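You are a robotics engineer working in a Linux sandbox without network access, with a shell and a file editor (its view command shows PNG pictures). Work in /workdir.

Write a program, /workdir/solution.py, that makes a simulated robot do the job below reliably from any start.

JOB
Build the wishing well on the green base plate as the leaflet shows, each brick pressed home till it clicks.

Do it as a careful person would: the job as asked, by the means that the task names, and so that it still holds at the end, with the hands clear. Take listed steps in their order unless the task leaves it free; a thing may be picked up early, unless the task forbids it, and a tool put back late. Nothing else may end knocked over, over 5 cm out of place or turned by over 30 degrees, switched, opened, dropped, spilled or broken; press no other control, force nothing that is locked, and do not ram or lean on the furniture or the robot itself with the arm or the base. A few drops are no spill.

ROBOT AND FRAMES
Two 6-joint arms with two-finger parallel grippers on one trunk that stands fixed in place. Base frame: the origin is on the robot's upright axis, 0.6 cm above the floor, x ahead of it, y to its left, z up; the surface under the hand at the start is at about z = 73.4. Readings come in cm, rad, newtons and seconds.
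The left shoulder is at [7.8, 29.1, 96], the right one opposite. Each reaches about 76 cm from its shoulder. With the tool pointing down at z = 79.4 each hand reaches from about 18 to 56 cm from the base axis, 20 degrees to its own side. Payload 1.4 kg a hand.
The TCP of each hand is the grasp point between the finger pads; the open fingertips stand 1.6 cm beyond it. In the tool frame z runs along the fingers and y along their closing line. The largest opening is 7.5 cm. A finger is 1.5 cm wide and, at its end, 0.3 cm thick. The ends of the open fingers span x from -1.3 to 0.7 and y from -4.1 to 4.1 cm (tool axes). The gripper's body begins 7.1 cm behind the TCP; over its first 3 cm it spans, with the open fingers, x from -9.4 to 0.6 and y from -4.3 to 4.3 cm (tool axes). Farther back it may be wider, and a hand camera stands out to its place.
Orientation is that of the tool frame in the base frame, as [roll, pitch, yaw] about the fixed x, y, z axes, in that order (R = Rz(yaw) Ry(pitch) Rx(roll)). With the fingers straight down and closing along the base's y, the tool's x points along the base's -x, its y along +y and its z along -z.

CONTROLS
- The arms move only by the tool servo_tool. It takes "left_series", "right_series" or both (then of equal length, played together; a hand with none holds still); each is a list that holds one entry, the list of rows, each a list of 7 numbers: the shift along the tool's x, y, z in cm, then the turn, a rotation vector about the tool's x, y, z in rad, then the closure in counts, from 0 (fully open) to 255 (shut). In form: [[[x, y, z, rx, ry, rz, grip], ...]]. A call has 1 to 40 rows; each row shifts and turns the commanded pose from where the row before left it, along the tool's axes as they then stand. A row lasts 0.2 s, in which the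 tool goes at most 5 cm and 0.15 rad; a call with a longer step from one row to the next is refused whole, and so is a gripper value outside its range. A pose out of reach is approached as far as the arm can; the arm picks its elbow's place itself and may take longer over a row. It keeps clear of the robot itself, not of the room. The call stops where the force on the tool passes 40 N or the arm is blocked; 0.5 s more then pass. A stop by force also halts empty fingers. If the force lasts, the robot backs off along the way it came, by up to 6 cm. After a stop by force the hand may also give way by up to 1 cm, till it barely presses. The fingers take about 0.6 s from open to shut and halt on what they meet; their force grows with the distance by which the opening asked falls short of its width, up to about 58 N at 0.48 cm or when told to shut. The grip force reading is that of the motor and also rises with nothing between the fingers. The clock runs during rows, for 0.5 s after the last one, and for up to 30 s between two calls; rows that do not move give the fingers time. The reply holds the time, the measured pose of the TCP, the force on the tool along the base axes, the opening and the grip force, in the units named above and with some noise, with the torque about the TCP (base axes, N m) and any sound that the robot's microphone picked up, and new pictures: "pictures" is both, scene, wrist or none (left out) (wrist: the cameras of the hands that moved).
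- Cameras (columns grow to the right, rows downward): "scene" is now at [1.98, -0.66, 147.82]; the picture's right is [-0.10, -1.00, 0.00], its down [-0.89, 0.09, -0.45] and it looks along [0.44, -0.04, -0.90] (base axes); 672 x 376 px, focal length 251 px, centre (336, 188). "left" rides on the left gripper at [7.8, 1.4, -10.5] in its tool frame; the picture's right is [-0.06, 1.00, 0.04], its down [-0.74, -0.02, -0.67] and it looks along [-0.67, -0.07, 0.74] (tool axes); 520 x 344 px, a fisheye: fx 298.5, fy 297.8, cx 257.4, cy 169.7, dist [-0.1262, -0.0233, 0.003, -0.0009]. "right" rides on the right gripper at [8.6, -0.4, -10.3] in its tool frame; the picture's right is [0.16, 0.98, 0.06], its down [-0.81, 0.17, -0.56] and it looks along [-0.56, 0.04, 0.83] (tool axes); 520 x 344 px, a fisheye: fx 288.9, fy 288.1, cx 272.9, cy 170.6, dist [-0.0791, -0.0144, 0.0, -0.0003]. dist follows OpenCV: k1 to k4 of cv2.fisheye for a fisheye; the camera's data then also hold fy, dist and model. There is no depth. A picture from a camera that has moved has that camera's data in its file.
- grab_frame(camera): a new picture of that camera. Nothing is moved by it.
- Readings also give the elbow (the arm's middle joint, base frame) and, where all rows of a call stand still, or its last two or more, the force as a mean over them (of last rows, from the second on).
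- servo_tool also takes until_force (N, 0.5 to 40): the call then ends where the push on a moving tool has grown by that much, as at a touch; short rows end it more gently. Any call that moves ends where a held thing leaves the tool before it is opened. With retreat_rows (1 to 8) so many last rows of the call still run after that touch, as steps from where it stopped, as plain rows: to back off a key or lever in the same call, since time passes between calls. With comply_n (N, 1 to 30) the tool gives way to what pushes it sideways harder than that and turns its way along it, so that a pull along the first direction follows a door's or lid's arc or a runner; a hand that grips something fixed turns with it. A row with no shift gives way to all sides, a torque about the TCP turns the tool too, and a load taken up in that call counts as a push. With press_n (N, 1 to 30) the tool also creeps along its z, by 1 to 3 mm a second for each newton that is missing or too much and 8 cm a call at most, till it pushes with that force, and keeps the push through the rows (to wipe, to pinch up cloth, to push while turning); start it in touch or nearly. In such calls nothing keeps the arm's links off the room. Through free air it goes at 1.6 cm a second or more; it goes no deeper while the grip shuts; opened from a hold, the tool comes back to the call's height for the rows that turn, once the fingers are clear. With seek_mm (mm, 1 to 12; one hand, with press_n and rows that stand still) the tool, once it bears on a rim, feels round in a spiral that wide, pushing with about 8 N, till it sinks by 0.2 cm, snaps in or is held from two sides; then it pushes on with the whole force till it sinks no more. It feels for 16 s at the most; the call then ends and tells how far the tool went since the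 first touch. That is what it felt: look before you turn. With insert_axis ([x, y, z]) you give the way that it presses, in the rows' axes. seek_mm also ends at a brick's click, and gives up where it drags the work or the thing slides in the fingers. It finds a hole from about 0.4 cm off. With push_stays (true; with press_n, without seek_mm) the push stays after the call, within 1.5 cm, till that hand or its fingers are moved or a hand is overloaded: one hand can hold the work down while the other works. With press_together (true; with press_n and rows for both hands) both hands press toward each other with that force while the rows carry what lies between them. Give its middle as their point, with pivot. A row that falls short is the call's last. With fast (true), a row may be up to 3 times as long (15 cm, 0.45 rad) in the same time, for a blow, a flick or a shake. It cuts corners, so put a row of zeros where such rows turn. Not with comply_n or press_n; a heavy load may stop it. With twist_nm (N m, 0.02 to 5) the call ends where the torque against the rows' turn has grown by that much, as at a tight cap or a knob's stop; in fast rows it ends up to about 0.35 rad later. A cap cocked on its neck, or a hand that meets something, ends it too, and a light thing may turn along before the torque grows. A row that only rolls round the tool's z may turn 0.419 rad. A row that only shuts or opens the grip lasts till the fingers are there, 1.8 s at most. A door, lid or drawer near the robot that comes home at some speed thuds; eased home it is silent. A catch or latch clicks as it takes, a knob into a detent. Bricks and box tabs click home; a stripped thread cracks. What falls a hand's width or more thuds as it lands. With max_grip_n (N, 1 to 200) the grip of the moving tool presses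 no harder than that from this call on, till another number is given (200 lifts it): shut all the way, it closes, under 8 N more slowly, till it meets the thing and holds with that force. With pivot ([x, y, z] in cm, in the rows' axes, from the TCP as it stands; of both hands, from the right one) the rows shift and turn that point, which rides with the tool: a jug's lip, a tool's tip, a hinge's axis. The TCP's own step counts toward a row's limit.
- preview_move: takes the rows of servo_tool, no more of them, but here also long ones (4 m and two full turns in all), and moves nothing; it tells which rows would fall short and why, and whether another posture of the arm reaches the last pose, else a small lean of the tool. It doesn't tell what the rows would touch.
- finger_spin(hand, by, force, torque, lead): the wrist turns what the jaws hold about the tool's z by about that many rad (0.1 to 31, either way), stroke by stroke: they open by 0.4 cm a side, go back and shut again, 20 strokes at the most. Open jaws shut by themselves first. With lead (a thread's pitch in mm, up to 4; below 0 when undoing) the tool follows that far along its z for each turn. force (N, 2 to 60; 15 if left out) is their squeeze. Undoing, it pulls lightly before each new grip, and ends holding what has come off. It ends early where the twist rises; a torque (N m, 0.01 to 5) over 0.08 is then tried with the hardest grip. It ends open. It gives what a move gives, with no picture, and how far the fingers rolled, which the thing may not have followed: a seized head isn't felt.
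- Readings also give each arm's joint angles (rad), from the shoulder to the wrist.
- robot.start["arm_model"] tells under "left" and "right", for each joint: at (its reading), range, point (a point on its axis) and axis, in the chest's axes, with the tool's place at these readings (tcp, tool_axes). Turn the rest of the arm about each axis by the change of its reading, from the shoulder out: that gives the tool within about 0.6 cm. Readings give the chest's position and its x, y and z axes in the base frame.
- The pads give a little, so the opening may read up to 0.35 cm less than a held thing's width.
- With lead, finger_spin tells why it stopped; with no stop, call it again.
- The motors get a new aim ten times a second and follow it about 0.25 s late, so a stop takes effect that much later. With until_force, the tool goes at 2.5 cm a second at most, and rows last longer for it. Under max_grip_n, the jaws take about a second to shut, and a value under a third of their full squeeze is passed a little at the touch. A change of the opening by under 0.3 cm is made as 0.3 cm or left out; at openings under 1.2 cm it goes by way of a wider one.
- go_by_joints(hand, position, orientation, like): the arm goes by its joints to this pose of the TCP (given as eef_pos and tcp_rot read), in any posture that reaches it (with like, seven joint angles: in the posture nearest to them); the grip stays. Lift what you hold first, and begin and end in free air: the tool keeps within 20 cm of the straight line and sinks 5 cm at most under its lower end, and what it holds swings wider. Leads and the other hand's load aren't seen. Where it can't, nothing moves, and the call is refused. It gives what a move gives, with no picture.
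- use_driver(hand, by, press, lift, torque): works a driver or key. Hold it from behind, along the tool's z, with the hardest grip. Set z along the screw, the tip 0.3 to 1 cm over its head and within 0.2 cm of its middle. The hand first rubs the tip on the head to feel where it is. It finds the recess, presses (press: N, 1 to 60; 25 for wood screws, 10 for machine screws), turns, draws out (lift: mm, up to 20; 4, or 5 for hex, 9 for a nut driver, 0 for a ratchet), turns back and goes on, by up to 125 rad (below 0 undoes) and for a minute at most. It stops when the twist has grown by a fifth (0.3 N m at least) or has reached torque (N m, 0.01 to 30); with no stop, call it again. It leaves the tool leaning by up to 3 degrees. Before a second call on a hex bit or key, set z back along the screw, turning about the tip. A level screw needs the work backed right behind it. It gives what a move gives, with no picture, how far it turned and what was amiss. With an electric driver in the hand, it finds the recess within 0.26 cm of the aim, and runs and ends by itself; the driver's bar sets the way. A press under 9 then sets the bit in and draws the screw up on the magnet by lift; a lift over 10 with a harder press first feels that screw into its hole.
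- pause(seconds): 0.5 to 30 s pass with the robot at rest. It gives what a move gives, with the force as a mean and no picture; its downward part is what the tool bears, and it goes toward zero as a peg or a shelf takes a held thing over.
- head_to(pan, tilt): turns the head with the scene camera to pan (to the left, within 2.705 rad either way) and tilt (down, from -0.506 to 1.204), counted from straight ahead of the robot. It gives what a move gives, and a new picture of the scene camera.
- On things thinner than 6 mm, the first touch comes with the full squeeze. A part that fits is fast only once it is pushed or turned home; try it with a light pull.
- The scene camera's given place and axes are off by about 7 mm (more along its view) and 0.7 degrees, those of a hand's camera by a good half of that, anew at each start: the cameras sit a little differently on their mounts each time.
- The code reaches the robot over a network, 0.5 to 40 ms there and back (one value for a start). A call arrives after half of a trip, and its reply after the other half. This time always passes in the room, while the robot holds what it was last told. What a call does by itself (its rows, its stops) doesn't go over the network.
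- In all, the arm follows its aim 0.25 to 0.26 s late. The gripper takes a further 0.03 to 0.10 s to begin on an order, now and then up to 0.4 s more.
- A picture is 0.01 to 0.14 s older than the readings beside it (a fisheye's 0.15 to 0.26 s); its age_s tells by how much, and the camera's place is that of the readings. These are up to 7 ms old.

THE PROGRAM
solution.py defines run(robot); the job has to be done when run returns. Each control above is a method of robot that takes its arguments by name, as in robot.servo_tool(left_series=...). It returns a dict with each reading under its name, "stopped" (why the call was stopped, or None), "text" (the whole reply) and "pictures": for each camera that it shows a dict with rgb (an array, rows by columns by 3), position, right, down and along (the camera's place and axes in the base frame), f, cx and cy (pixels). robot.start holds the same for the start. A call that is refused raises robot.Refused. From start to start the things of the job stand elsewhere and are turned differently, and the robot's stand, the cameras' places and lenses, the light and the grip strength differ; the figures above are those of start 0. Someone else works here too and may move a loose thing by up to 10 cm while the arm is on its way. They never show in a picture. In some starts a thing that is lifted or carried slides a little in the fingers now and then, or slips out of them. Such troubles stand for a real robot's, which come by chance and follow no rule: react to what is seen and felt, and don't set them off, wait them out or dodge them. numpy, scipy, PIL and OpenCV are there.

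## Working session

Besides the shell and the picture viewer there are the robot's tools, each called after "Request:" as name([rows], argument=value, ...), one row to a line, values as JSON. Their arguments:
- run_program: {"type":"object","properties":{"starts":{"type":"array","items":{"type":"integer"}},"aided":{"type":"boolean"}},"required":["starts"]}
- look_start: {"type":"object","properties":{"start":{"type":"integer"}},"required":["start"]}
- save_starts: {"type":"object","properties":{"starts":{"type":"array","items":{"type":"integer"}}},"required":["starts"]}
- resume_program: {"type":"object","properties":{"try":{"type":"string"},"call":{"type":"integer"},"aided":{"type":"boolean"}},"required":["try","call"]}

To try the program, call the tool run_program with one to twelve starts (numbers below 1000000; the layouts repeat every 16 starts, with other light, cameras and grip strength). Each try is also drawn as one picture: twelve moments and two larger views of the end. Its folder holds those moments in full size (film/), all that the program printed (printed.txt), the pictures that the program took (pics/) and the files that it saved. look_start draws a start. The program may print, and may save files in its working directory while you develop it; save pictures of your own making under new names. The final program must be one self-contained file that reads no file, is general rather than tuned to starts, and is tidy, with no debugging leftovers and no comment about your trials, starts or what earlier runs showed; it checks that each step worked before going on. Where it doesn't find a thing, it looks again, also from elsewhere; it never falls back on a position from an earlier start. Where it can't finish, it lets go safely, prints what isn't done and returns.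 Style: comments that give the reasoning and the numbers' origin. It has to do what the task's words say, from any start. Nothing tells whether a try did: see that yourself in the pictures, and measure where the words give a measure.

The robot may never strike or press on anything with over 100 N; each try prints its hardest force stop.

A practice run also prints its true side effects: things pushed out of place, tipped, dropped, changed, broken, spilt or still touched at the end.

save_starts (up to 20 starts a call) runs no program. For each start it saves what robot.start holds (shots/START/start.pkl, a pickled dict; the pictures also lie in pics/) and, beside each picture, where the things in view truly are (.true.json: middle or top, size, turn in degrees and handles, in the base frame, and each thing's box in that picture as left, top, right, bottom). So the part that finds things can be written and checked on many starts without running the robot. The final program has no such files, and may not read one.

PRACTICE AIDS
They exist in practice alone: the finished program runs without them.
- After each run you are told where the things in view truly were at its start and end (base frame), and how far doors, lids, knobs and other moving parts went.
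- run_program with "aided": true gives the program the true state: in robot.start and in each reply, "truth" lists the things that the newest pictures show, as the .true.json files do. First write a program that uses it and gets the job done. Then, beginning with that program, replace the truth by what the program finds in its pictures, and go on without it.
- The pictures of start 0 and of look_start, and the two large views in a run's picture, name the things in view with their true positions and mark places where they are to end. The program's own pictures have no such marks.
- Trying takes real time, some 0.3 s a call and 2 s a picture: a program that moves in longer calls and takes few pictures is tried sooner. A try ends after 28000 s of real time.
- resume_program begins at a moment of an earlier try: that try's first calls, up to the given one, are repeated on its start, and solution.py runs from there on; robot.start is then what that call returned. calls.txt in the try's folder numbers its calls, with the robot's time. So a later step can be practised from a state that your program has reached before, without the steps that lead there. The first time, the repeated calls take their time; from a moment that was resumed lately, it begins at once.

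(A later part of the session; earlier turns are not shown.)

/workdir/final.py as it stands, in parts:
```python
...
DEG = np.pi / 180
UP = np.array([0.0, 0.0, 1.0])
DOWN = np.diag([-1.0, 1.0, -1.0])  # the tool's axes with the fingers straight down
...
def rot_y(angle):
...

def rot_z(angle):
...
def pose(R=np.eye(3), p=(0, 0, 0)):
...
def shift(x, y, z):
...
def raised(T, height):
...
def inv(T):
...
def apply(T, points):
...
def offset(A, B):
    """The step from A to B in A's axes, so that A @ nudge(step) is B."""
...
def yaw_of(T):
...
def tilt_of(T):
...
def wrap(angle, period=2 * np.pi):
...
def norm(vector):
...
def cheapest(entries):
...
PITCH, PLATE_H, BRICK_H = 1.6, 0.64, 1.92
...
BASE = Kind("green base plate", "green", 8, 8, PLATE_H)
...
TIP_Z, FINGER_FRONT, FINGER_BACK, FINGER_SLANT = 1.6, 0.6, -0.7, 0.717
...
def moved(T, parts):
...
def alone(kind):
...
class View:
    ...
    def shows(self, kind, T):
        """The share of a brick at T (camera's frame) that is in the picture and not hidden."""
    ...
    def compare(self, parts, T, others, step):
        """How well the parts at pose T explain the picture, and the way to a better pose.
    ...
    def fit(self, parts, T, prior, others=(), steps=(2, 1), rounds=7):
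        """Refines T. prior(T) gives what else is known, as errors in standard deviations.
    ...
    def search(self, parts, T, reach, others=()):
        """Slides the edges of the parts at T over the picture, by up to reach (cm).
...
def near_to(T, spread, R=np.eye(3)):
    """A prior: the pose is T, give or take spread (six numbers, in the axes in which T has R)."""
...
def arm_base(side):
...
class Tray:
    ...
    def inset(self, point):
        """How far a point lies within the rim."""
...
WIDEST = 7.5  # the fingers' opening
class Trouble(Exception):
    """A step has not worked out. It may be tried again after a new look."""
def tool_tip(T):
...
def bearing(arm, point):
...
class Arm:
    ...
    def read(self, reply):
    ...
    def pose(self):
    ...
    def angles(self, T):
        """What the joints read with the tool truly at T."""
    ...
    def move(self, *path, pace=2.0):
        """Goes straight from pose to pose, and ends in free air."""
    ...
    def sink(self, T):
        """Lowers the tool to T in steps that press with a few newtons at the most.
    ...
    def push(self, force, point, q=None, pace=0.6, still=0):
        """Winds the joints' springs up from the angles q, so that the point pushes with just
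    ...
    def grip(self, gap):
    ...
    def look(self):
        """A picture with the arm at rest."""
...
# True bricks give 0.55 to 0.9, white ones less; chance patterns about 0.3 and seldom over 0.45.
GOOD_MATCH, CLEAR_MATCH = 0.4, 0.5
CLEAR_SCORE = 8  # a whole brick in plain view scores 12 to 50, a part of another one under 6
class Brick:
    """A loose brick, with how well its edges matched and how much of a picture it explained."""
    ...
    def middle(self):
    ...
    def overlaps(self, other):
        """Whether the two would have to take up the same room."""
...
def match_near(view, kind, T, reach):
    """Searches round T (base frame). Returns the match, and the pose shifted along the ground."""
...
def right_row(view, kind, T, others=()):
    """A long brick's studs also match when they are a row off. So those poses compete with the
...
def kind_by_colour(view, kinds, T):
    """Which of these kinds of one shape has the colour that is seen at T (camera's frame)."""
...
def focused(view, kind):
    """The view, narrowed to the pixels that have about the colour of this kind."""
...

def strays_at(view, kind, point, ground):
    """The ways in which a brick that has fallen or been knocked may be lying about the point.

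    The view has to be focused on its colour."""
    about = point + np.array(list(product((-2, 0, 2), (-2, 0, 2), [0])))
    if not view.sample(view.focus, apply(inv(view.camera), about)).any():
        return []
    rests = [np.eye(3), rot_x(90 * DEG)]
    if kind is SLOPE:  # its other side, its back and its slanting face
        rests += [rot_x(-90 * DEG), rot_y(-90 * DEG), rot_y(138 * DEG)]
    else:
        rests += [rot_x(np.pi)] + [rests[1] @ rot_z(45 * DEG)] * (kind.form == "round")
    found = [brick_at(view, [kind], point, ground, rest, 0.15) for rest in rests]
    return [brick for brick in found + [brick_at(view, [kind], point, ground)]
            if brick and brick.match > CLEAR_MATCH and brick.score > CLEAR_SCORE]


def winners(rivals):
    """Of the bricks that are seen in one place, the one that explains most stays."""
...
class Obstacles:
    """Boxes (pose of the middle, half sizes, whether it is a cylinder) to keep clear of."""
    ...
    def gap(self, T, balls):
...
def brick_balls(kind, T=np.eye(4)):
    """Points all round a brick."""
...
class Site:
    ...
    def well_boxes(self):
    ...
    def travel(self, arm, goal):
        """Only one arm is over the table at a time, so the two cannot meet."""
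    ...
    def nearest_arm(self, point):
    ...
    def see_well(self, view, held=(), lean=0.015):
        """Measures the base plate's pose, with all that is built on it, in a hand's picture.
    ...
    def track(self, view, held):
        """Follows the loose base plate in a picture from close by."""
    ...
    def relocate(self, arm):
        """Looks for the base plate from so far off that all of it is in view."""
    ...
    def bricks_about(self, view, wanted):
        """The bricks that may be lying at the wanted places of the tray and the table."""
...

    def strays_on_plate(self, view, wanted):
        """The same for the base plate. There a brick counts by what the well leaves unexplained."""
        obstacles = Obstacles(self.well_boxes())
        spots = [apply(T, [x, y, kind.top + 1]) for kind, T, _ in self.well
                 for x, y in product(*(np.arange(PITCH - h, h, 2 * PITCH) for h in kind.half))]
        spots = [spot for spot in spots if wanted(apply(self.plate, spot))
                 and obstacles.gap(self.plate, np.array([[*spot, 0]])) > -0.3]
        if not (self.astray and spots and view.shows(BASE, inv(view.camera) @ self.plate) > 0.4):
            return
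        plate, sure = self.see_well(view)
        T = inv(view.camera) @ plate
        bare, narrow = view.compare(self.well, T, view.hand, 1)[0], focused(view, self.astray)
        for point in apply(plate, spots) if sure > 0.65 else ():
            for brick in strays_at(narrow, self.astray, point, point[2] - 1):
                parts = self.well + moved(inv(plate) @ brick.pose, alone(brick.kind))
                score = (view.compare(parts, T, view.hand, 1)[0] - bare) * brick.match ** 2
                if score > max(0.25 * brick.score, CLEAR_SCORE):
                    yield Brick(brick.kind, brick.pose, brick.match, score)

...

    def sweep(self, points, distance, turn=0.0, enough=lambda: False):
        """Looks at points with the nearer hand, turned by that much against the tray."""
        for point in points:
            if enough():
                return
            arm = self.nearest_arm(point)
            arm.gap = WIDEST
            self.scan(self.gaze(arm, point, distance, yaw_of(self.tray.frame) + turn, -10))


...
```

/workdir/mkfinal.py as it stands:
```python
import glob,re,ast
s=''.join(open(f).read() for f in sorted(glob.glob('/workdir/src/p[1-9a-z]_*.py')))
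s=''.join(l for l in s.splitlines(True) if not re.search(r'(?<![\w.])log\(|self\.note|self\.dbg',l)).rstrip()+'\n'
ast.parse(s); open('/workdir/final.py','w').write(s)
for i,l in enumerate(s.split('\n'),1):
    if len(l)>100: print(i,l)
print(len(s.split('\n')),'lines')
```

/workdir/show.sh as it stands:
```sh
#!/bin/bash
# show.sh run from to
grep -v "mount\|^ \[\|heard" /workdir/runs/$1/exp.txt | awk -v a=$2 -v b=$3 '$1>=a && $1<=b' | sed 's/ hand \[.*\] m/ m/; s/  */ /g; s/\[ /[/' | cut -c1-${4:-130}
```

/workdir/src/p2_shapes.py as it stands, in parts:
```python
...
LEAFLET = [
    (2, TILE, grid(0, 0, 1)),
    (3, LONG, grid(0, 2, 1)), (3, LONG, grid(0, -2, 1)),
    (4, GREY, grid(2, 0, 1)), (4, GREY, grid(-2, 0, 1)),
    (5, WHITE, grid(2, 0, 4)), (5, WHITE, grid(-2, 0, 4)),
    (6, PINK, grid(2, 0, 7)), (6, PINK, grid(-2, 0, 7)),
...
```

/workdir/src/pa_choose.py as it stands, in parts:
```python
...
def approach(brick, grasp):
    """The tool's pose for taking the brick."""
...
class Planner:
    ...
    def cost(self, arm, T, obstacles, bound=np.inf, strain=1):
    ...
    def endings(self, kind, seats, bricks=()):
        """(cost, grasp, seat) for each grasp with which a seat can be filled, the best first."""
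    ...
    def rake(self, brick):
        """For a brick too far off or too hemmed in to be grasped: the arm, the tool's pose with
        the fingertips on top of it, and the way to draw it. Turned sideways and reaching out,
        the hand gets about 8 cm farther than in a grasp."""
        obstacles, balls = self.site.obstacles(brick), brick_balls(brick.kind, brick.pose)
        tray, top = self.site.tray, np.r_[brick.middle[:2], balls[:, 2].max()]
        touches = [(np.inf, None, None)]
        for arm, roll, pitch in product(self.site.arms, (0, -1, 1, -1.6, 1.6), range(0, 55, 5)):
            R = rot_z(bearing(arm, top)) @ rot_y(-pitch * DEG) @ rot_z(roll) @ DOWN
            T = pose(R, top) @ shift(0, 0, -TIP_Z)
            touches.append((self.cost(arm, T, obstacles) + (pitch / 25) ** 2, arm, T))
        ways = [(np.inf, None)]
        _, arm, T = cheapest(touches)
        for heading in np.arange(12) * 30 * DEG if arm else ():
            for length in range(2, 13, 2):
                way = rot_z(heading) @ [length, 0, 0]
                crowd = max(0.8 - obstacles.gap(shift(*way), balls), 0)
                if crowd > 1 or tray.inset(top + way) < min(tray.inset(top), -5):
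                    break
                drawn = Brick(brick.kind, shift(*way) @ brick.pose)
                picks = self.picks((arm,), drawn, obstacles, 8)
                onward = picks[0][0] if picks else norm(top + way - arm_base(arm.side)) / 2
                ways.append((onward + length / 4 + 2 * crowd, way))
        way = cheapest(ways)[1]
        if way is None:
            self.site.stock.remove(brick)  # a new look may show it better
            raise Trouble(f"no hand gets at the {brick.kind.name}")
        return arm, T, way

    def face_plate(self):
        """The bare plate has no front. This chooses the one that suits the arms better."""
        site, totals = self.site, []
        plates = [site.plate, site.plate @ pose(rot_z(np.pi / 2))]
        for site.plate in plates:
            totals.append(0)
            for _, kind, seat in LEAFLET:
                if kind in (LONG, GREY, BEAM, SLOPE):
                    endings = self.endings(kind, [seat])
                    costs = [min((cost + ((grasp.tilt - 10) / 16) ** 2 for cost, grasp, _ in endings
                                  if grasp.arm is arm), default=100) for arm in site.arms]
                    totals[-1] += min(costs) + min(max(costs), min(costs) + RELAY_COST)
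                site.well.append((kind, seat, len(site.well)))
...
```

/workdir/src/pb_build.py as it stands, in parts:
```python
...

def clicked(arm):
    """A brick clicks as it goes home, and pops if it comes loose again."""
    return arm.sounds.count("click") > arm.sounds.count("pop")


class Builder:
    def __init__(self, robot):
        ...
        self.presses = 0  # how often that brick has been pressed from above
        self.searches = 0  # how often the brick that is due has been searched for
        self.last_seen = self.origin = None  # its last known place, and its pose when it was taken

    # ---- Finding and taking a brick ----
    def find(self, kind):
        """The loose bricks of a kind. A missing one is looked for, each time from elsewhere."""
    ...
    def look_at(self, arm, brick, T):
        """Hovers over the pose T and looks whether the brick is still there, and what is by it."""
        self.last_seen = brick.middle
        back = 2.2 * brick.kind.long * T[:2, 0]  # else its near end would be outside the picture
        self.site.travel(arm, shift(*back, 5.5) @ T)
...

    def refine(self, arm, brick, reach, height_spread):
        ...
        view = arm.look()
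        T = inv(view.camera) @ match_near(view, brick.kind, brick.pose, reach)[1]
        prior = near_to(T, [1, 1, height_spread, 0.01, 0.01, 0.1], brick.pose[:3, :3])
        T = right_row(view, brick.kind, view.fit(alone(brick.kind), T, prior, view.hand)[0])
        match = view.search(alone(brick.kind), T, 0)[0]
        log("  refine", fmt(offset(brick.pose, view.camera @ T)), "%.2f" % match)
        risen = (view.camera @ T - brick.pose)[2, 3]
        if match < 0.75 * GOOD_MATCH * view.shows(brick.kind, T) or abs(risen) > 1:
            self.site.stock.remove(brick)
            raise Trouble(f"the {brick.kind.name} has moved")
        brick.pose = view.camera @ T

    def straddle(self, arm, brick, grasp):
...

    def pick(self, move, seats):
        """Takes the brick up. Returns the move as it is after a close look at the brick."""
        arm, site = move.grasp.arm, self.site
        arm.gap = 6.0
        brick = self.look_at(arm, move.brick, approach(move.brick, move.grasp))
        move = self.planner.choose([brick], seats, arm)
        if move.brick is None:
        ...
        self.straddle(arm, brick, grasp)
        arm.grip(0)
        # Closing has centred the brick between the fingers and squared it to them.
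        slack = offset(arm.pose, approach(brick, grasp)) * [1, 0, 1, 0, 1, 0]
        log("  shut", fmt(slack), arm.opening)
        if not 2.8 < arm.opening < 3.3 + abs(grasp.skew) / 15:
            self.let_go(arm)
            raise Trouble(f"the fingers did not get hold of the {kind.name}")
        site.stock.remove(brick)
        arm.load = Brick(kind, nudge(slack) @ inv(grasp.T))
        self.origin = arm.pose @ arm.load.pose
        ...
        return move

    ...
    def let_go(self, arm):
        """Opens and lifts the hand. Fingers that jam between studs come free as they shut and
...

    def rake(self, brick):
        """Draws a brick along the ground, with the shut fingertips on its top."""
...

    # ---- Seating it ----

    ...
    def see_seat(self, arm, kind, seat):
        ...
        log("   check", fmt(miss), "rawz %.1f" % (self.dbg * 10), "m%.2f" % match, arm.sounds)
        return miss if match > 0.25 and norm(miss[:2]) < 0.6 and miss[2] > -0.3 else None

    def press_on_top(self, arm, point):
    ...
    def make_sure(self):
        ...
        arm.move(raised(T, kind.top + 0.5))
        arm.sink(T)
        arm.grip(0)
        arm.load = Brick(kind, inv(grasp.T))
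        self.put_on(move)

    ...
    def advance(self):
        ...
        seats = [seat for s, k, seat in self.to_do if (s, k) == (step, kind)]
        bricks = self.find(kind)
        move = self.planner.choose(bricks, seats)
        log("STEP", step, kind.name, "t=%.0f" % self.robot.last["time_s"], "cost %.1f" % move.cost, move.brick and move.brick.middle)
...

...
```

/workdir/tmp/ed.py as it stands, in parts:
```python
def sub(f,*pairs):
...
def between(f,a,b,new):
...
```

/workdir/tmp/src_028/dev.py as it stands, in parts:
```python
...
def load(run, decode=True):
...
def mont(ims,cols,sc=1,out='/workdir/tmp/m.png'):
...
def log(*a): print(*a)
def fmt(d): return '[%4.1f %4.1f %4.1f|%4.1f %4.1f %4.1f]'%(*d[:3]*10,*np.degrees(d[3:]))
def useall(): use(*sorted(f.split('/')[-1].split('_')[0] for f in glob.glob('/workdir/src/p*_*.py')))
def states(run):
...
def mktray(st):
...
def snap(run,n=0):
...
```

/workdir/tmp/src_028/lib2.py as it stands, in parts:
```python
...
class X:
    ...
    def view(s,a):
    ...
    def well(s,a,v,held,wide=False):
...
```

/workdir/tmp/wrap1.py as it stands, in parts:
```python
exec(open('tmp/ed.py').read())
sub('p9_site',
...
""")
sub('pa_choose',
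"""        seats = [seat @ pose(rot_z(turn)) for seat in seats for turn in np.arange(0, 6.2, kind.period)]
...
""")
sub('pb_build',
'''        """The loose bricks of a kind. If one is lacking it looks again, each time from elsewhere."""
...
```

```bash
cd /workdir && export OMP_NUM_THREADS=1 OPENBLAS_NUM_THREADS=1 && cp -r src tmp/src_029 && cat > tmp/e1.py <<'E'
exec(open('tmp/ed.py').read())
sub('p7_find','''def strays_at(view, kind, point, ground):''','''def refitted(view, brick, reach, height_spread):
    """A known brick as a new picture shows it, if it is still about there.

    The hand's shadow may dim its edges or spoil its colour, but hardly both."""
    kind = brick.kind
    T = inv(view.camera) @ match_near(view, kind, brick.pose, reach)[1]
    prior = near_to(T, [1, 1, height_spread, 0.01, 0.01, 0.1], brick.pose[:3, :3])
    T, gain = view.fit(alone(kind), T, prior, view.hand)
    T = right_row(view, kind, T)
    match = view.search(alone(kind), T, 0)[0]
    return Brick(kind, view.camera @ T, match, gain * match ** 2)


def strays_at(view, kind, point, ground):''')
sub('p7_find','''    """A known brick as a new picture shows it, if it is still about there.

    The hand's shadow may dim its edges or spoil its colour, but hardly both."""
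''','''    """A known brick, fitted to a new picture; its match tells whether it is still about there."""
''')
sub('pb_build','''        T = inv(view.camera) @ match_near(view, brick.kind, brick.pose, reach)[1]
        prior = near_to(T, [1, 1, height_spread, 0.01, 0.01, 0.1], brick.pose[:3, :3])
        T = right_row(view, brick.kind, view.fit(alone(brick.kind), T, prior, view.hand)[0])
        match = view.search(alone(brick.kind), T, 0)[0]
        log("  refine", fmt(offset(brick.pose, view.camera @ T)), "%.2f" % match)
        risen = (view.camera @ T - brick.pose)[2, 3]
        if match < 0.75 * GOOD_MATCH * view.shows(brick.kind, T) or abs(risen) > 1:
            self.site.stock.remove(brick)
            raise Trouble(f"the {brick.kind.name} has moved")
        brick.pose = view.camera @ T
''','''        seen = refitted(view, brick, reach, height_spread)
        log("  refine", fmt(offset(brick.pose, seen.pose)), "%.2f" % seen.match)
        needed = FAINT_MATCH * view.shows(brick.kind, inv(view.camera) @ seen.pose)
        if seen.match < needed or abs(seen.bottom - brick.bottom) > 1:
            self.site.stock.remove(brick)
            raise Trouble(f"the {brick.kind.name} has moved")
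        brick.pose = seen.pose
''')
sub('p7_find','GOOD_MATCH, CLEAR_MATCH = 0.4, 0.5','FAINT_MATCH, GOOD_MATCH, CLEAR_MATCH = 0.3, 0.4, 0.5')
E
python tmp/e1.py; cat tmp/ed.py; cat > tmp/pd.py <<'E'
exec(open('src/dev.py').read()); useall()
rows=[]
for run in sorted(glob.glob('runs/02[789]_*')):
    S=states(run); P=[s['plate'] for n,s in sorted(S.items()) if n>22]
    s=int(run.split('start')[1])
    tr=mktray(list(S.values())[-1])
    rows.append((s%16,s,P[0][:2,3],(P[-1]-P[0])[:2,3],round(max(norm((p-P[0])[:2,3]) for p in P),1),round(wrap(yaw_of(P[-1])-yaw_of(P[0]))/DEG),round(yaw_of(P[0])/DEG),[round(norm((P[0][:3,3]-arm_base(k))[:2]),1) for k in (1,-1)],apply(inv(tr.frame),P[0][:3,3])[:2]))
for r in sorted(rows,key=lambda r:r[:2]): print(*[np.array(x).round(1) for x in r])
E
python tmp/pd.py
```

```text
def sub(f,*pairs):
    s=open(f'/workdir/src/{f}.py').read()
    for a,b in zip(pairs[::2],pairs[1::2]):
        assert s.count(a)==1,(f,a,s.count(a)); s=s.replace(a,b)
    open(f'/workdir/src/{f}.py','w').write(s)
def between(f,a,b,new):
    s=open(f'/workdir/src/{f}.py').read(); i=s.index(a); j=s.index(b,i) if b else len(s)
    open(f'/workdir/src/{f}.py','w').write(s[:i]+new+s[j:])
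0 64 [ 40.5 -11.2] [-1.2 -1.1] 1.8 0 105 [53.8 39.3] [-2.5  0.9]
1 33 [ 48.9 -16.8] [ 0.1 -0.1] 0.7 -2 -20 [63.5 44.9] [ 0.8 -1.7]
1 81 [ 48.8 -16.8] [0.6 0.5] 0.8 -2 -20 [63.4 44.8] [ 0.8 -1.9]
1 129 [ 48.5 -17.3] [ 0.5 -0.3] 1.2 -2 -20 [63.6 44.4] [ 0.9 -2. ]
2 66 [ 45.4 -14.9] [0.4 0.1] 1.2 2 5 [59.7 42.2] [-2.1  0. ]
2 130 [ 45.3 -14.8] [-0.1  0.7] 0.9 -3 5 [59.6 42.2] [-2.1  0.4]
3 67 [ 34.2 -17.5] [-1.4  0.4] 1.7 90 0 [55.3 30.9] [-3.9  2.1]
3 131 [ 32.7 -20. ] [-0.5 -1.3] 1.4 -1 89 [56.7 28.5] [-5.1 -0.8]
4 36 [ 53.2 -16.2] [-0.9 -0.2] 1.0 0 8 [66.  49.2] [-4.  -1.4]
4 84 [ 53.3 -16.1] [-1.  -1.6] 2.1 -14 8 [66.  49.3] [-4.1 -1.2]
4 132 [ 53.3 -16.1] [0.6 0.4] 0.7 -1 8 [66.  49.3] [-4.  -1.1]
4 148 [ 53.3 -16.1] [-1.3 -0.6] 2.1 -1 8 [66.1 49.3] [-4.1 -0.6]
5 37 [ 50. -17.] [-0.8 -0.2] 1.0 2 10 [64.3 45.9] [-2.8 -1.1]
5 85 [ 50.  -16.7] [-0.9 -0.2] 1.5 2 10 [64.1 46. ] [-3.  -0.6]
5 133 [ 49.9 -16.6] [ 0.4 -0.2] 0.7 3 10 [64.1 45.9] [-3.  -1.2]
6 70 [44.9 -6.3] [-1.6  3.1] 3.7 -9 110 [53.2 45.6] [-4.  1.]
7 71 [ 45.8 -15.3] [-0.3 -0.1] 0.7 -1 21 [60.3 42.4] [-3.5  0.5]
7 135 [ 45.8 -15.4] [-0.  -0.4] 0.7 -3 21 [60.3 42.4] [-3.6 -0.1]
8 24 [40.4  4.4] [-0.1 -0.1] 0.5 1 -8 [42.9 48.6] [-3.8  2. ]
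8 136 [40.4  4.4] [-0.7  0. ] 0.9 -2 -8 [42.8 48.6] [-3.9  2.1]
9 41 [ 41.5 -11.8] [ 0.1 -0.2] 0.8 -2 100 [54.8 39.9] [-4.4 -2.7]
9 137 [ 41.6 -11.9] [-1.2  0.8] 2.0 -1 100 [55. 40.] [-4.5 -2.6]
10 26 [46.3  1.4] [-0.1 -0.5] 0.7 -2 -27 [49.4 51.1] [-1.2  2.4]
10 138 [46.2  1.3] [-2.   0.8] 2.3 4 -27 [49.4 51. ] [-1.3  2.4]
11 75 [41.7  2.5] [-2.4  1.2] 3.1 -2 17 [45.  48.3] [-3.2  0. ]
12 76 [37.9 -7.5] [-0.5 -0.1] 0.7 0 114 [49.2 39. ] [-1.1  1. ]
13 77 [ 40.1 -19.5] [ 0.2 -0.5] 0.6 0 -5 [60.1 35.7] [-6.1 -0.4]
14 62 [ 51.1 -16.6] [-0.2  0.4] 0.9 1 -8 [64.9 47.1] [-5.6  1.1]
14 78 [ 51.1 -16.4] [-0.7 -0.5] 1.1 4 -8 [64.7 47.1] [-5.6  1.1]
14 142 [ 51.2 -16.4] [-0.2 -0.6] 0.9 2 -8 [64.7 47.2] [-5.5  1. ]
15 31 [39.1  4. ] [-0.  -0.1] 0.7 0 15 [42.1 47.5] [-5.4 -0.7]
15 143 [39.1  4. ] [0.1 0.1] 0.8 2 15 [42.1 47.5] [-5.2 -0.6]
```

```bash
cd /workdir && export OMP_NUM_THREADS=1 OPENBLAS_NUM_THREADS=1 && cat > tmp/b1.py <<'E'
exec(open('src/dev.py').read()); useall()
for run in sys.argv[1:]:
    B=snap(run,0); S=B.site; P=B.planner; P0=S.plate; S.stock=[]
    arm=S.nearest_arm(P0[:3,3]); d=(arm_base(arm.side)-P0[:3,3])*[1,1,0]; d/=norm(d); print(run,arm.name,np.degrees(arm.bias).round(1))
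    for k in (-1,0,1,2,3,4):
        S.plate=shift(*d*k)@P0; row=[]; t=time.time()
        for _,kind,seat in LEAFLET:
            e=P.endings(kind,[seat]); row.append(min([c+((g.tilt-10)/16)**2 for c,g,_ in e],default=99)); S.well.append((kind,seat,len(S.well)))
        del S.well[1:]
        print(k,np.round(row,1),'%.1fs'%(time.time()-t))
E
python tmp/b1.py 029_start132 029_start148 029_start142 029_start133 029_start138; cat src/p4_kinematics.py; sed -n '/LEAFLET = /,$p' src/p2_shapes.py | head -30
```

```text
029_start132 right [-1.   0.2 -0.1  1.6 -1.2  2.3]
-1 [ 5.5  1.3  1.2 99.   1.6  1.3  0.3  0.4  0.   0.1  0.1  0.4  0.   0.4  0.1  0.4] 0.9s
0 [5.5 1.3 1.2 5.4 1.6 0.8 0.3 0.4 0.  0.  0.1 0.4 0.  0.1 0.1 0.1] 1.3s
1 [5.5 1.3 1.2 2.6 1.6 0.5 0.3 0.1 0.  0.  0.  0.1 0.  0.1 0.  0.1] 1.4s
2 [5.5 1.3 1.2 1.8 1.6 0.3 0.3 0.1 0.  0.  0.  0.1 0.  0.1 0.  0.1] 0.9s
3 [5.5 1.3 1.2 1.6 1.6 0.2 0.3 0.  0.  0.  0.  0.1 0.  0.1 0.  0.1] 0.9s
4 [5.5 1.3 1.2 1.6 1.6 0.2 0.3 0.  0.  0.  0.  0.  0.  0.  0.  0.1] 0.9s
029_start148 right [-1.   0.   0.   1.5 -1.2  2.3]
-1 [ 5.5  1.3  1.2 99.   1.6  1.4  0.3  0.4  0.   0.1  0.1  0.4  0.   0.4  0.1  0.4] 0.9s
0 [5.5 1.3 1.2 5.8 1.6 0.9 0.3 0.4 0.  0.1 0.1 0.4 0.  0.2 0.1 0.1] 0.9s
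1 [5.5 1.3 1.2 2.8 1.6 0.6 0.3 0.1 0.  0.  0.  0.1 0.  0.1 0.  0.1] 0.9s
2 [5.5 1.3 1.2 1.8 1.6 0.3 0.3 0.1 0.  0.  0.  0.1 0.  0.1 0.  0.1] 1.0s
3 [5.5 1.3 1.2 1.6 1.6 0.2 0.3 0.  0.  0.  0.  0.1 0.  0.1 0.  0.1] 0.9s
4 [5.5 1.3 1.2 1.6 1.6 0.2 0.3 0.  0.  0.  0.  0.  0.  0.  0.  0.1] 0.9s
029_start142 right [ 0.9  0.   0.2  0.9 -1.9 -2. ]
-1 [5.5 1.3 1.3 1.6 1.5 0.2 0.2 0.1 0.  0.  0.  0.1 0.  0.1 0.1 0.1] 1.0s
0 [5.5 1.3 1.3 1.5 1.5 0.1 0.2 0.1 0.  0.  0.  0.1 0.  0.1 0.  0.1] 1.3s
1 [5.5 1.3 1.3 1.5 1.5 0.1 0.2 0.  0.  0.  0.  0.1 0.  0.1 0.  0.1] 1.0s
2 [5.5 1.3 1.3 1.5 1.5 0.1 0.2 0.  0.  0.  0.  0.  0.  0.  0.  0. ] 1.1s
3 [5.5 1.3 1.3 1.5 1.5 0.1 0.2 0.  0.  0.  0.  0.  0.  0.  0.  0. ] 1.0s
4 [5.5 1.3 1.3 1.5 1.5 0.1 0.2 0.  0.  0.  0.  0.  0.  0.  0.  0. ] 0.9s
029_start133 right [-1.  -0.  -0.2 -2.2  1.  -0.2]
-1 [5.5 1.2 1.2 1.9 1.6 0.3 0.3 0.1 0.  0.  0.  0.1 0.  0.1 0.  0.1] 0.9s
0 [5.5 1.2 1.2 1.6 1.6 0.2 0.3 0.  0.  0.  0.  0.1 0.  0.1 0.  0.1] 1.0s
1 [5.5 1.2 1.2 1.6 1.6 0.2 0.3 0.  0.  0.  0.  0.  0.  0.  0.  0.1] 1.0s
2 [5.5 1.2 1.2 1.6 1.6 0.2 0.3 0.  0.  0.  0.  0.  0.  0.  0.  0. ] 1.0s
3 [5.5 1.2 1.2 1.6 1.6 0.2 0.3 0.  0.  0.  0.  0.  0.  0.  0.  0. ] 1.0s
4 [5.5 1.2 1.2 1.6 1.6 0.2 0.3 0.  0.  0.  0.  0.  0.  0.  0.  0. ] 1.0s
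029_start138 left [-0.5 -0.1  0.3 -2.1 -1.3  3.3]
-1 [5.5 1.2 1.3 1.6 1.3 0.4 0.  0.4 0.  0.1 0.1 0.4 0.  0.4 0.1 0.4] 1.2s
0 [5.5 1.2 1.2 1.4 1.3 0.2 0.  0.4 0.  0.1 0.1 0.4 0.  0.1 0.1 0.2] 1.1s
1 [5.5 1.2 1.2 1.4 1.3 0.1 0.  0.1 0.  0.  0.1 0.1 0.  0.1 0.1 0.1] 1.1s
2 [5.5 1.2 1.2 1.4 1.3 0.1 0.  0.1 0.  0.  0.  0.1 0.  0.1 0.  0.1] 1.1s
3 [5.5 1.2 1.2 1.4 1.3 0.1 0.  0.  0.  0.  0.  0.1 0.  0.1 0.  0.1] 1.1s
4 [5.5 1.2 1.2 1.4 1.3 0.1 0.  0.  0.  0.  0.  0.  0.  0.  0.  0.1] 1.4s
# --------------------------------------------------------------------------------------
# The arms' geometry (from arm_model)
# --------------------------------------------------------------------------------------

# A posture is six angles: the base's turn, the upper arm's lean, the elbow's bend, and the
# wrist's pitch, sideways lean and roll.
UPPER_ARM, FOREARM, SHOULDER_OUT, WRIST_LINK = 26.4, 25.224, 2.0, 7.4
WRIST_TO_TCP = np.array([4.4, 0.0, 16.63])
# The elbow is kept from stretching out, where it might fold to its other side.
LOWEST = np.array([-2.5, -1.5, 0.24, -1.28, -1.5, -2.05])
HIGHEST = np.array([2.5, 2.0, 2.8, 1.77, 1.5, 2.05])


def arm_base(side):
    return np.array([6.0, 30.0 * side, 96.0])


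def arm_points(side, q):
    """Shoulder, elbow, forearm's end and wrist in the base frame."""
    leans = np.cumsum(q[1:4])
    lengths = np.array([UPPER_ARM, FOREARM, WRIST_LINK])
    out = SHOULDER_OUT + np.r_[0, np.cumsum(lengths * np.sin(leans))]
    up = np.r_[0, np.cumsum(lengths * np.cos(leans))]
    return arm_base(side) + np.c_[out * np.cos(q[0]), out * np.sin(q[0]), up]


def tool_pose(side, q):
    R = rot_z(q[0]) @ rot_y(q[1] + q[2] + q[3] - np.pi) @ rot_x(q[4]) @ rot_z(q[5]) @ DOWN
    return pose(R, arm_points(side, q)[3] + R @ WRIST_TO_TCP)


def posture(side, T):
    """The inverse of tool_pose. Out of reach, the elbow's bend is 0."""
    wrist = T[:3, 3] - T[:3, :3] @ WRIST_TO_TCP - arm_base(side)
    turn = np.arctan2(wrist[1], wrist[0])
    M = rot_z(-turn) @ T[:3, :3] @ DOWN
    pitch = np.arctan2(M[0, 2], M[2, 2])
    out = np.hypot(wrist[0], wrist[1]) - SHOULDER_OUT + WRIST_LINK * np.sin(pitch)
    up = wrist[2] + WRIST_LINK * np.cos(pitch)
    stretch = (out ** 2 + up ** 2 - UPPER_ARM ** 2 - FOREARM ** 2) / (2 * UPPER_ARM * FOREARM)
    bend = np.arccos(min(1, max(-1, stretch)))
    lean = np.arctan2(out, up) - np.arctan2(FOREARM * np.sin(bend),
                                            UPPER_ARM + FOREARM * np.cos(bend))
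    return np.array([turn, lean, bend, pitch + np.pi - lean - bend,
                     -np.arcsin(M[1, 2]), np.arctan2(M[1, 0], M[1, 1])])


def leeway(q):
    """How far the posture is from the nearest end of a joint's range."""
    return min((q - LOWEST).min(), (HIGHEST - q).min())


def jacobian(side, q):
    """The TCP's shift and turn (base axes) for each joint's turn."""
    T = tool_pose(side, q)
    steps = np.array([offset(T, tool_pose(side, q + d * 1e-4)) / 1e-4 for d in np.eye(6)]).T
    return np.r_[T[:3, :3] @ steps[:3], T[:3, :3] @ steps[3:]]


LEAFLET = [
    (2, TILE, grid(0, 0, 1)),
    (3, LONG, grid(0, 2, 1)), (3, LONG, grid(0, -2, 1)),
    (4, GREY, grid(2, 0, 1)), (4, GREY, grid(-2, 0, 1)),
    (5, WHITE, grid(2, 0, 4)), (5, WHITE, grid(-2, 0, 4)),
    (6, PINK, grid(2, 0, 7)), (6, PINK, grid(-2, 0, 7)),
    (7, BEAM, grid(0, 0, 10)),
    (8, PURPLE, grid(0, 0, 11)), (8, SLOPE, grid(2, 0, 11)), (8, SLOPE, grid(-2, 0, 11, np.pi)),
    (9, SLOPE, grid(1, 0, 14)), (9, SLOPE, grid(-1, 0, 14, np.pi)),
    (10, YELLOW, grid(0, 0, 17)),
]

# A finger in the tool's frame, measured in pictures: its end, its straight edge toward the
# camera, the slanting edge at its back, and its thickness, which grows in two stretches
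# (thickness carried on to the end, growth for each cm).
TIP_Z, FINGER_FRONT, FINGER_BACK, FINGER_SLANT = 1.6, 0.6, -0.7, 0.717
FINGER_TAPERS = ((0.258, 0.182), (-0.376, 0.416))


def finger_solid(side, thickness, growth):
    planes = [(0, 0, 1, TIP_Z), (0, 0, -1, 8), (1, 0, 0, FINGER_FRONT), (0, -side, 0, 0),
              (-1, 0, FINGER_SLANT, FINGER_SLANT * TIP_Z - FINGER_BACK),
              (0, side, growth, thickness + growth * TIP_Z)]
    root = side * (thickness + growth * (8 + TIP_Z))
    return Solid(planes, box_corners(FINGER_BACK, FINGER_FRONT, 0, side * 0.3, TIP_Z, TIP_Z)
                 + box_corners(-8, FINGER_FRONT, 0, root, -8, -8))


FINGERS = [(side, finger_solid(side, *taper)) for side in (1, -1) for taper in FINGER_TAPERS]
# A box round the fingers' roots and their rails, which hide the rest of the picture.
```

```bash
cd /workdir && export OMP_NUM_THREADS=1 OPENBLAS_NUM_THREADS=1 && cat > tmp/b2.py <<'E'
exec(open('src/dev.py').read()); useall()
for run in sys.argv[1:]:
    B=snap(run,0); S=B.site
    print(run,'tray yaw',yaw_of(S.tray.frame)/DEG,S.tray.half,[round(S.tray.inset(p),1) for p in apply(S.plate,BASE.corners)])
L=load('runs/029_start132',False); o=[o for n,c,k,o in L if c=='head_to'][0]; mont([cv2.imdecode(o['pictures']['scene']['rgb'],1)],1,2)
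E
python tmp/b2.py 029_start132 029_start148 029_start142 029_start133 029_start138; sh show.sh 029_start132 330 420 150 | tail -22
```

```text
029_start132 tray yaw 5.1 [13.25 37.62] [np.float64(3.2), np.float64(3.2), np.float64(2.5), np.float64(2.5), np.float64(10.5), np.float64(10.5), np.float64(11.2), np.float64(11.2)]
029_start148 tray yaw 5.700000000000001 [13.38 38.12] [np.float64(3.1), np.float64(3.1), np.float64(2.6), np.float64(2.6), np.float64(10.9), np.float64(10.9), np.float64(11.4), np.float64(11.4)]
029_start142 tray yaw -2.1000000000000005 [13.   37.25] [np.float64(0.5), np.float64(0.5), np.float64(1.8), np.float64(1.8), np.float64(12.8), np.float64(12.8), np.float64(11.5), np.float64(11.5)]
029_start133 tray yaw -1.2000000000000002 [13.25 38.  ] [np.float64(5.2), np.float64(5.2), np.float64(2.7), np.float64(2.7), np.float64(8.7), np.float64(8.7), np.float64(11.2), np.float64(11.2)]
029_start138 tray yaw 0.6000000000000002 [13.25 37.62] [np.float64(3.4), np.float64(3.4), np.float64(9.3), np.float64(9.3), np.float64(11.8), np.float64(11.8), np.float64(5.9), np.float64(5.9)]
334 down 1.08 F 0.4 False
335 refine [0.1 0.2 0.1| 0.3 -0.0 0.0] 0.69
340 shut [1.1 -0.0 1.1| 0.0 0.0 -0.0] 3.08
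342 load [-2.7 -0.1 -2.1|-0.3 0.4 -0.4] m0.56
344 miss [3.1 3.4 38.2|-0.5 0.2 -0.8] m0.48
346 miss [-0.8 1.5 30.1|-0.5 0.0 -0.4] m0.52
351 miss [-1.3 2.1 19.4|-0.4 0.1 -0.2] m0.35
351 rests [-1.1 2.2 19.2]
354 slide 0 1.2 [3.2 8.6 -5.7]
358 miss [0.1 3.4 4.4| 0.1 -0.6 -0.3] m0.28
358 rests [0.3 3.4 4.2]
361 slide 0 1.2 [-0.8 -5.3 -1.1]
363 miss [-0.3 0.0 3.3| 0.0 -0.1 -0.4] m0.22
363 rests [0. 0. 3.]
365 press 16 ['click'] [-1.5 0.3 -5.8]
370 check [-0.3 -0.3 0.0|-1.6 0.4 0.2] rawz 0.3 m0.37 ['click']
370 TROUBLE no hand gets at the seat
371 TROUBLE no hand gets at the seat
372 TROUBLE no hand gets at the seat
373 TROUBLE no hand gets at the seat
374 TROUBLE no hand gets at the seat
376 END sim 690 s cpu 169 s real 1556 s
```

View /workdir/tmp/m.png

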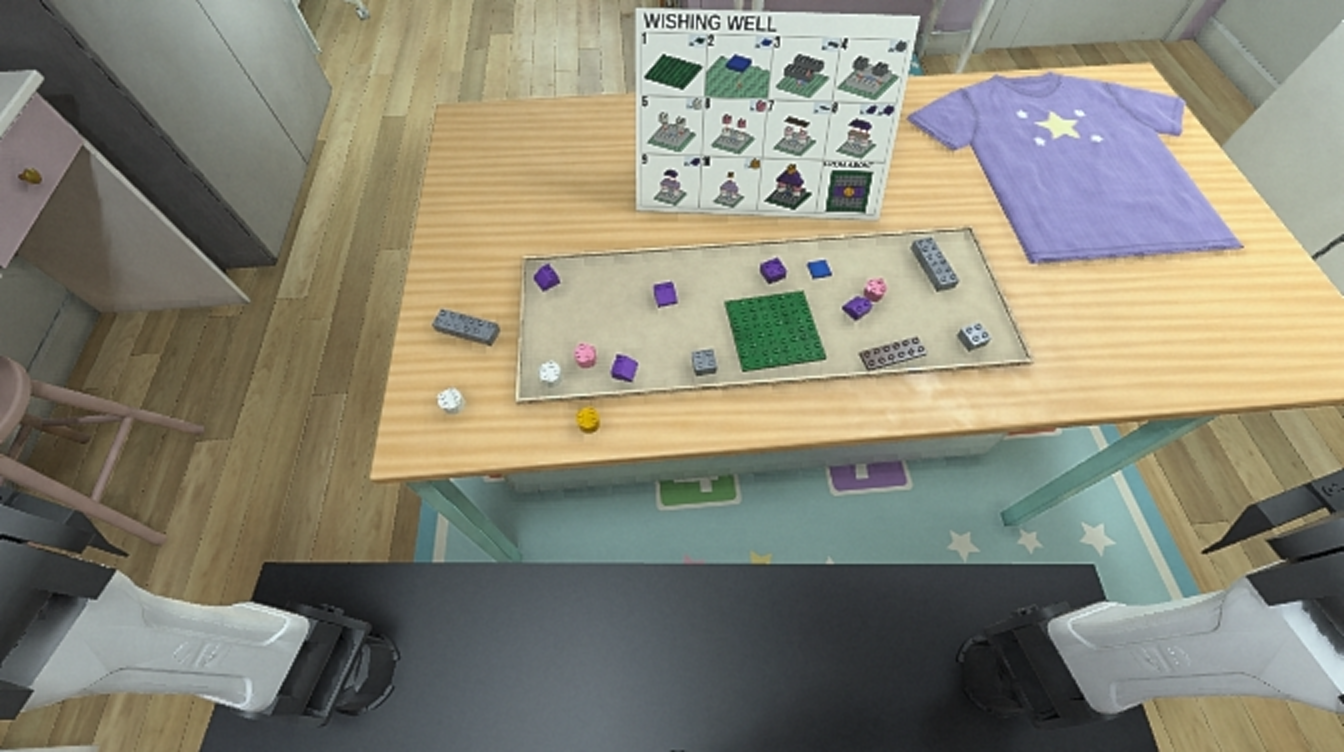

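```bash
cd /workdir && export OMP_NUM_THREADS=1 OPENBLAS_NUM_THREADS=1 && cat > tmp/e2.py <<'E'
exec(open('tmp/ed.py').read())
between('p9_site','    def strays_on_plate(','    def sweep(','''    def strays_on_plate(self, view, wanted, known):
        """The same for the base plate. There a brick counts by what the well leaves unexplained.

        Before bricks of its own colour it shows few edges, which a known one is let off."""
        obstacles = Obstacles(self.well_boxes())
        spots = [apply(T, [x, y, kind.top + 1]) for kind, T, _ in self.well
                 for x, y in product(*(np.arange(PITCH - h, h, 2 * PITCH) for h in kind.half))]
        spots = [spot for spot in spots if wanted(apply(self.plate, spot))
                 and obstacles.gap(self.plate, np.array([[*spot, 0]])) > -0.3]
        if not (self.astray and spots and view.shows(BASE, inv(view.camera) @ self.plate) > 0.4):
            return
        plate, sure = self.see_well(view)
        if sure < 0.65:
            return
        T = inv(view.camera) @ plate
        bare, narrow = view.compare(self.well, T, view.hand, 1)[0], focused(view, self.astray)
        for brick in known + [brick for point in apply(plate, spots)
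                              for brick in strays_at(narrow, self.astray, point, point[2] - 1)]:
            parts = self.well + moved(inv(plate) @ brick.pose, alone(brick.kind))
            gain = view.compare(parts, T, view.hand, 1)[0] - bare
            score = gain * brick.match ** 2
            log("    on plate", apply(inv(plate), brick.middle), "tilt %.0f m %.2f" % (tilt_of(brick.pose) / DEG, brick.match), round(gain), round(score), round(brick.score), brick in known) if _VERB else 0
            if score > 0.25 * brick.score and (gain / 2 if brick in known else score) > CLEAR_SCORE:
                yield Brick(brick.kind, brick.pose, brick.match, score)

    def scan(self, view, around=None):
        """Brings the list of loose bricks up to date with a picture, or its part round a point."""
        def wanted(point):
            ray = point - view.camera[:3, 3]
            return (norm(ray) < 40 and self.tray.inset(point) > -20
                    and apply(inv(self.tray.frame), point)[0] < self.tray.half[0] + 2
                    and (-ray[2] > 0.5 * norm(ray) if around is None else norm(point - around) < 9))

        on_ground, on_plate = [], []
        for old in self.stock[:]:
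            T = inv(view.camera) @ old.pose
            if wanted(old.middle) and norm(T[:3, 3]) < 27 and view.shows(old.kind, T) > 0.9:
                self.stock.remove(old)  # in plain view, it has to be seen again or it is gone
                (on_plate if self.on_plate(old.middle) else on_ground).extend(seen_again(view, old))
        found = winners([*self.bricks_about(view, wanted), *on_ground,
                         *self.strays_on_plate(view, wanted, on_plate)])
        for old in self.stock[:]:
            rivals = [new for new in found if new.overlaps(old)]
            if any(new.kind is old.kind or new.score > old.score for new in rivals):
                self.stock.remove(old)
            else:
                found = [new for new in found if new not in rivals]
        self.stock += found
        self.dbg = found

''')
sub('p7_find','''def strays_at(view, kind, point, ground):''','''def seen_again(view, old):
    """A known brick, if it is still there. The hand's shadow may dim its edges or spoil its
    colour, but hardly both. It scores less than an equally good find that assumes nothing."""
    brick = refitted(view, old, 1.5, 0.5)
    coloured = kind_by_colour(view, [old.kind], inv(view.camera) @ brick.pose)
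    brick.score *= (0.9 if coloured else 0.5) / (1 + (brick.bottom - old.bottom) ** 2 / 4)
    if brick.match > (FAINT_MATCH if coloured else GOOD_MATCH):
        yield brick


def strays_at(view, kind, point, ground):''')
between('pa_choose','    def rake(self, brick):','        ways = [(np.inf, None)]','''    def touch(self, point, obstacles):
        """The arm, if any, and its tool's pose for putting the fingertips on a point. Turned
        sideways and reaching out, the hand gets about 8 cm farther than in a grasp."""
        touches = [(np.inf, None, None)]
        for arm, roll, pitch in product(self.site.arms, (0, -1, 1, -1.6, 1.6), range(0, 55, 5)):
            R = rot_z(bearing(arm, point)) @ rot_y(-pitch * DEG) @ rot_z(roll) @ DOWN
            T = pose(R, point) @ shift(0, 0, -TIP_Z)
            touches.append((self.cost(arm, T, obstacles) + (pitch / 25) ** 2, arm, T))
        return cheapest(touches)[1:]

    def rake(self, brick):
        """For a brick too far off or too hemmed in to be grasped: the arm, the tool's pose with
        the fingertips on top of it, and the way to draw it."""
        obstacles, balls = self.site.obstacles(brick), brick_balls(brick.kind, brick.pose)
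        tray, top = self.site.tray, np.r_[brick.middle[:2], balls[:, 2].max()]
''')
sub('pa_choose','        _, arm, T = cheapest(touches)\n','        arm, T = self.touch(top, obstacles)\n',
'''    def face_plate(self):''','''    def eased_by(self, way, bricks, seats):
        """Whether the seats are out of reach, or much less awkward with the base plate shifted."""
        site, costs = self.site, []
        for site.plate in (shift(*way) @ site.plate, site.plate):
            endings = self.endings(bricks[0].kind, seats, bricks)
            costs.append(endings[0][0] if endings else np.inf)
        return costs[0] + 2 <= costs[1]

    def face_plate(self):''')
between('pb_build','    def rake(self, brick):','    # ---- Seating it','''    def drag(self, arm, T, way):
        """Draws a thing along the ground, with the shut fingertips on its top (the tool at T).

        Returns the shift that the hand has made."""
        arm.gap = 0
        arm.move(raised(T, 1.5))
        arm.sink(raised(T, -1.6))
        start = arm.pose
        for share in np.linspace(0, 1, int(norm(way) / 2.1) + 2):
            arm.push(-2.5 * UP, tool_tip(arm.pose), arm.angles(shift(*way * share) @ start))
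        gone = shift(*(arm.pose - start)[:2, 3], 0)
        log("  raked", way, (start - T)[:3, 3], (arm.pose - start)[:3, 3])
        arm.move(raised(arm.pose, 3))
        return gone

    def rake(self, brick):
        """Draws a brick to where it can be grasped."""
        arm, T, way = self.planner.rake(brick)
        seen = self.look_at(arm, brick, raised(T, -1))
        seen.pose = self.drag(arm, shift(*seen.middle - brick.middle) @ T, way) @ seen.pose

    def draw_plate(self, way):
        """Draws the base plate along by what stands highest on it."""
        site = self.site
        top = max((apply(site.plate @ T, kind.top * UP) for kind, T, _ in site.well),
                  key=lambda point: point[2] - point[0] / 100)
        arm, T = self.planner.touch(top, site.obstacles())
        if arm is None:
            raise Trouble("no hand gets at the base plate")
        site.travel(arm, raised(T, 3))
        site.track(arm.look(), ())
        self.draws += 1
        site.plate, site.vouched = self.drag(arm, T, way) @ site.plate, False
        arm.gap = WIDEST
        site.relocate(arm)

''')
sub('pb_build','''        self.searches = 0  # how often the brick that is due has been searched for
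''','''        self.searches = 0  # how often the brick that is due has been searched for
        self.draws = 0  # how often the base plate has been drawn nearer
''',
'''        bricks = self.find(kind)
''','''        bricks, middle = self.find(kind), self.site.plate[:3, 3]
        nearer = rot_z(bearing(self.site.nearest_arm(middle), middle)) @ [-DRAW, 0, 0]
        if self.draws < 2 and self.planner.eased_by(nearer, bricks, seats):
            self.draw_plate(nearer)
            return
''',
'''

def clicked(arm):''','''DRAW = 1.6  # a base plate too far off is drawn nearer by this; twice, that is still well under 5 cm


def clicked(arm):''',
'''        self.last_seen = brick.middle
        back =''','''        self.last_seen, arm.gap = brick.middle, 6.0
        back =''',
'''        arm.gap = 6.0
        brick = self.look_at(arm, move.brick, approach(move.brick, move.grasp))
''','''        self.planner.failures.append(approach(move.brick, move.grasp))
        brick = self.look_at(arm, move.brick, approach(move.brick, move.grasp))
        self.planner.failures.pop()
''',
'''        arm.grip(0)
        # Closing has centred the brick between the fingers and squared it to them.
        slack = offset(arm.pose, approach(brick, grasp)) * [1, 0, 1, 0, 1, 0]
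        log("  shut", fmt(slack), arm.opening)
        if not 2.8 < arm.opening < 3.3 + abs(grasp.skew) / 15:
            self.let_go(arm)
            raise Trouble(f"the fingers did not get hold of the {kind.name}")
        site.stock.remove(brick)
''','''        site.stock.remove(brick)
        self.close_on(kind, grasp)
        # Closing has centred the brick between the fingers and squared it to them.
        slack = offset(arm.pose, approach(brick, grasp)) * [1, 0, 1, 0, 1, 0]
        log("  shut", fmt(slack), arm.opening)
''',
'''    def pick(self, move, seats):''','''    def close_on(self, kind, grasp):
        """Shuts the fingers, which have to halt at a brick's width."""
        grasp.arm.grip(0)
        if not 2.8 < grasp.arm.opening < 3.3 + abs(grasp.skew) / 15:
            self.let_go(grasp.arm)
            raise Trouble(f"the fingers did not get hold of the {kind.name}")

    def pick(self, move, seats):''',
'''        arm.sink(T)
        arm.grip(0)
''','''        arm.sink(T)
        self.close_on(kind, grasp)
''',
'''        return miss if match > 0.25 and norm(miss[:2]) < 0.6 and miss[2] > -0.3 else None
''','''        aside = norm(miss[:2])  # the farther off, the more easily some edges match by chance
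        return miss if match > max(0.25, 0.2 + aside / 2) and aside < 0.6 and miss[2] > -0.3 else None
''')
E
python tmp/e2.py && sh mk.sh && python mkfinal.py && grep -n "DRAW" -B2 -A2 src/pb_build.py | head -20; grep -H "would meet" runs/02[3-9]_*/exp.txt | cut -c1-260
```

```text
2142         return miss if match > max(0.25, 0.2 + aside / 2) and aside < 0.6 and miss[2] > -0.3 else None
2307 lines
9-# Ways to search the table: the camera's distance, pictures in a row, and the hand's turn.
10-SEARCHES = ((28, 5, 0.0), (22, 7, 0.8), (24, 6, -0.8))
11:DRAW = 1.6  # a base plate too far off is drawn nearer by this; twice, that is still well under 5 cm
12-
13-
--
460-        seats = [seat for s, k, seat in self.to_do if (s, k) == (step, kind)]
461-        bricks, middle = self.find(kind), self.site.plate[:3, 3]
462:        nearer = rot_z(bearing(self.site.nearest_arm(middle), middle)) @ [-DRAW, 0, 0]
463-        if self.draws < 2 and self.planner.eased_by(nearer, bricks, seats):
464-            self.draw_plate(nearer)
runs/024_start3/exp.txt:849       !  right hand out of reach, approached as far as the arm can: row 1 (row 1: the arm would meet the robot's body; short by 0.8 cm and 0.0 rad)
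runs/028_start67/exp.txt: 19       !  right hand out of reach, approached as far as the arm can: row 11 (row 11: the arm would meet the robot's body; short by 0.5 cm and 0.07 rad)
runs/028_start67/exp.txt:869       !  right hand out of reach, approached as far as the arm can: row 1 (row 1: the arm would meet the robot's body; short by 0.5 cm and 0.0 rad)
runs/029_start131/exp.txt:430       !  left hand out of reach, approached as far as the arm can: row 2 (row 2: the arm would meet the robot's body; short by 0.3 cm and 0.0 rad)
runs/029_start131/exp.txt:928       !  left hand out of reach, approached as far as the arm can: row 1 (row 1: the arm would meet the robot's body; short by 0.4 cm and 0.0 rad)
runs/029_start131/exp.txt:940       !  right hand out of reach, approached as far as the arm can: row 1 (row 1: the arm would meet the robot's body; short by 0.4 cm and 0.0 rad)
runs/029_start131/exp.txt:949       !  right hand out of reach, approached as far as the arm can: row 2 (row 2: the arm would meet the robot's body; short by 0.5 cm and 0.0 rad)
runs/029_start136/exp.txt:549       !  left hand out of reach, approached as far as the arm can: row 1 (row 1: the arm would meet the robot's body; short by 0.5 cm and 0.0 rad)
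```

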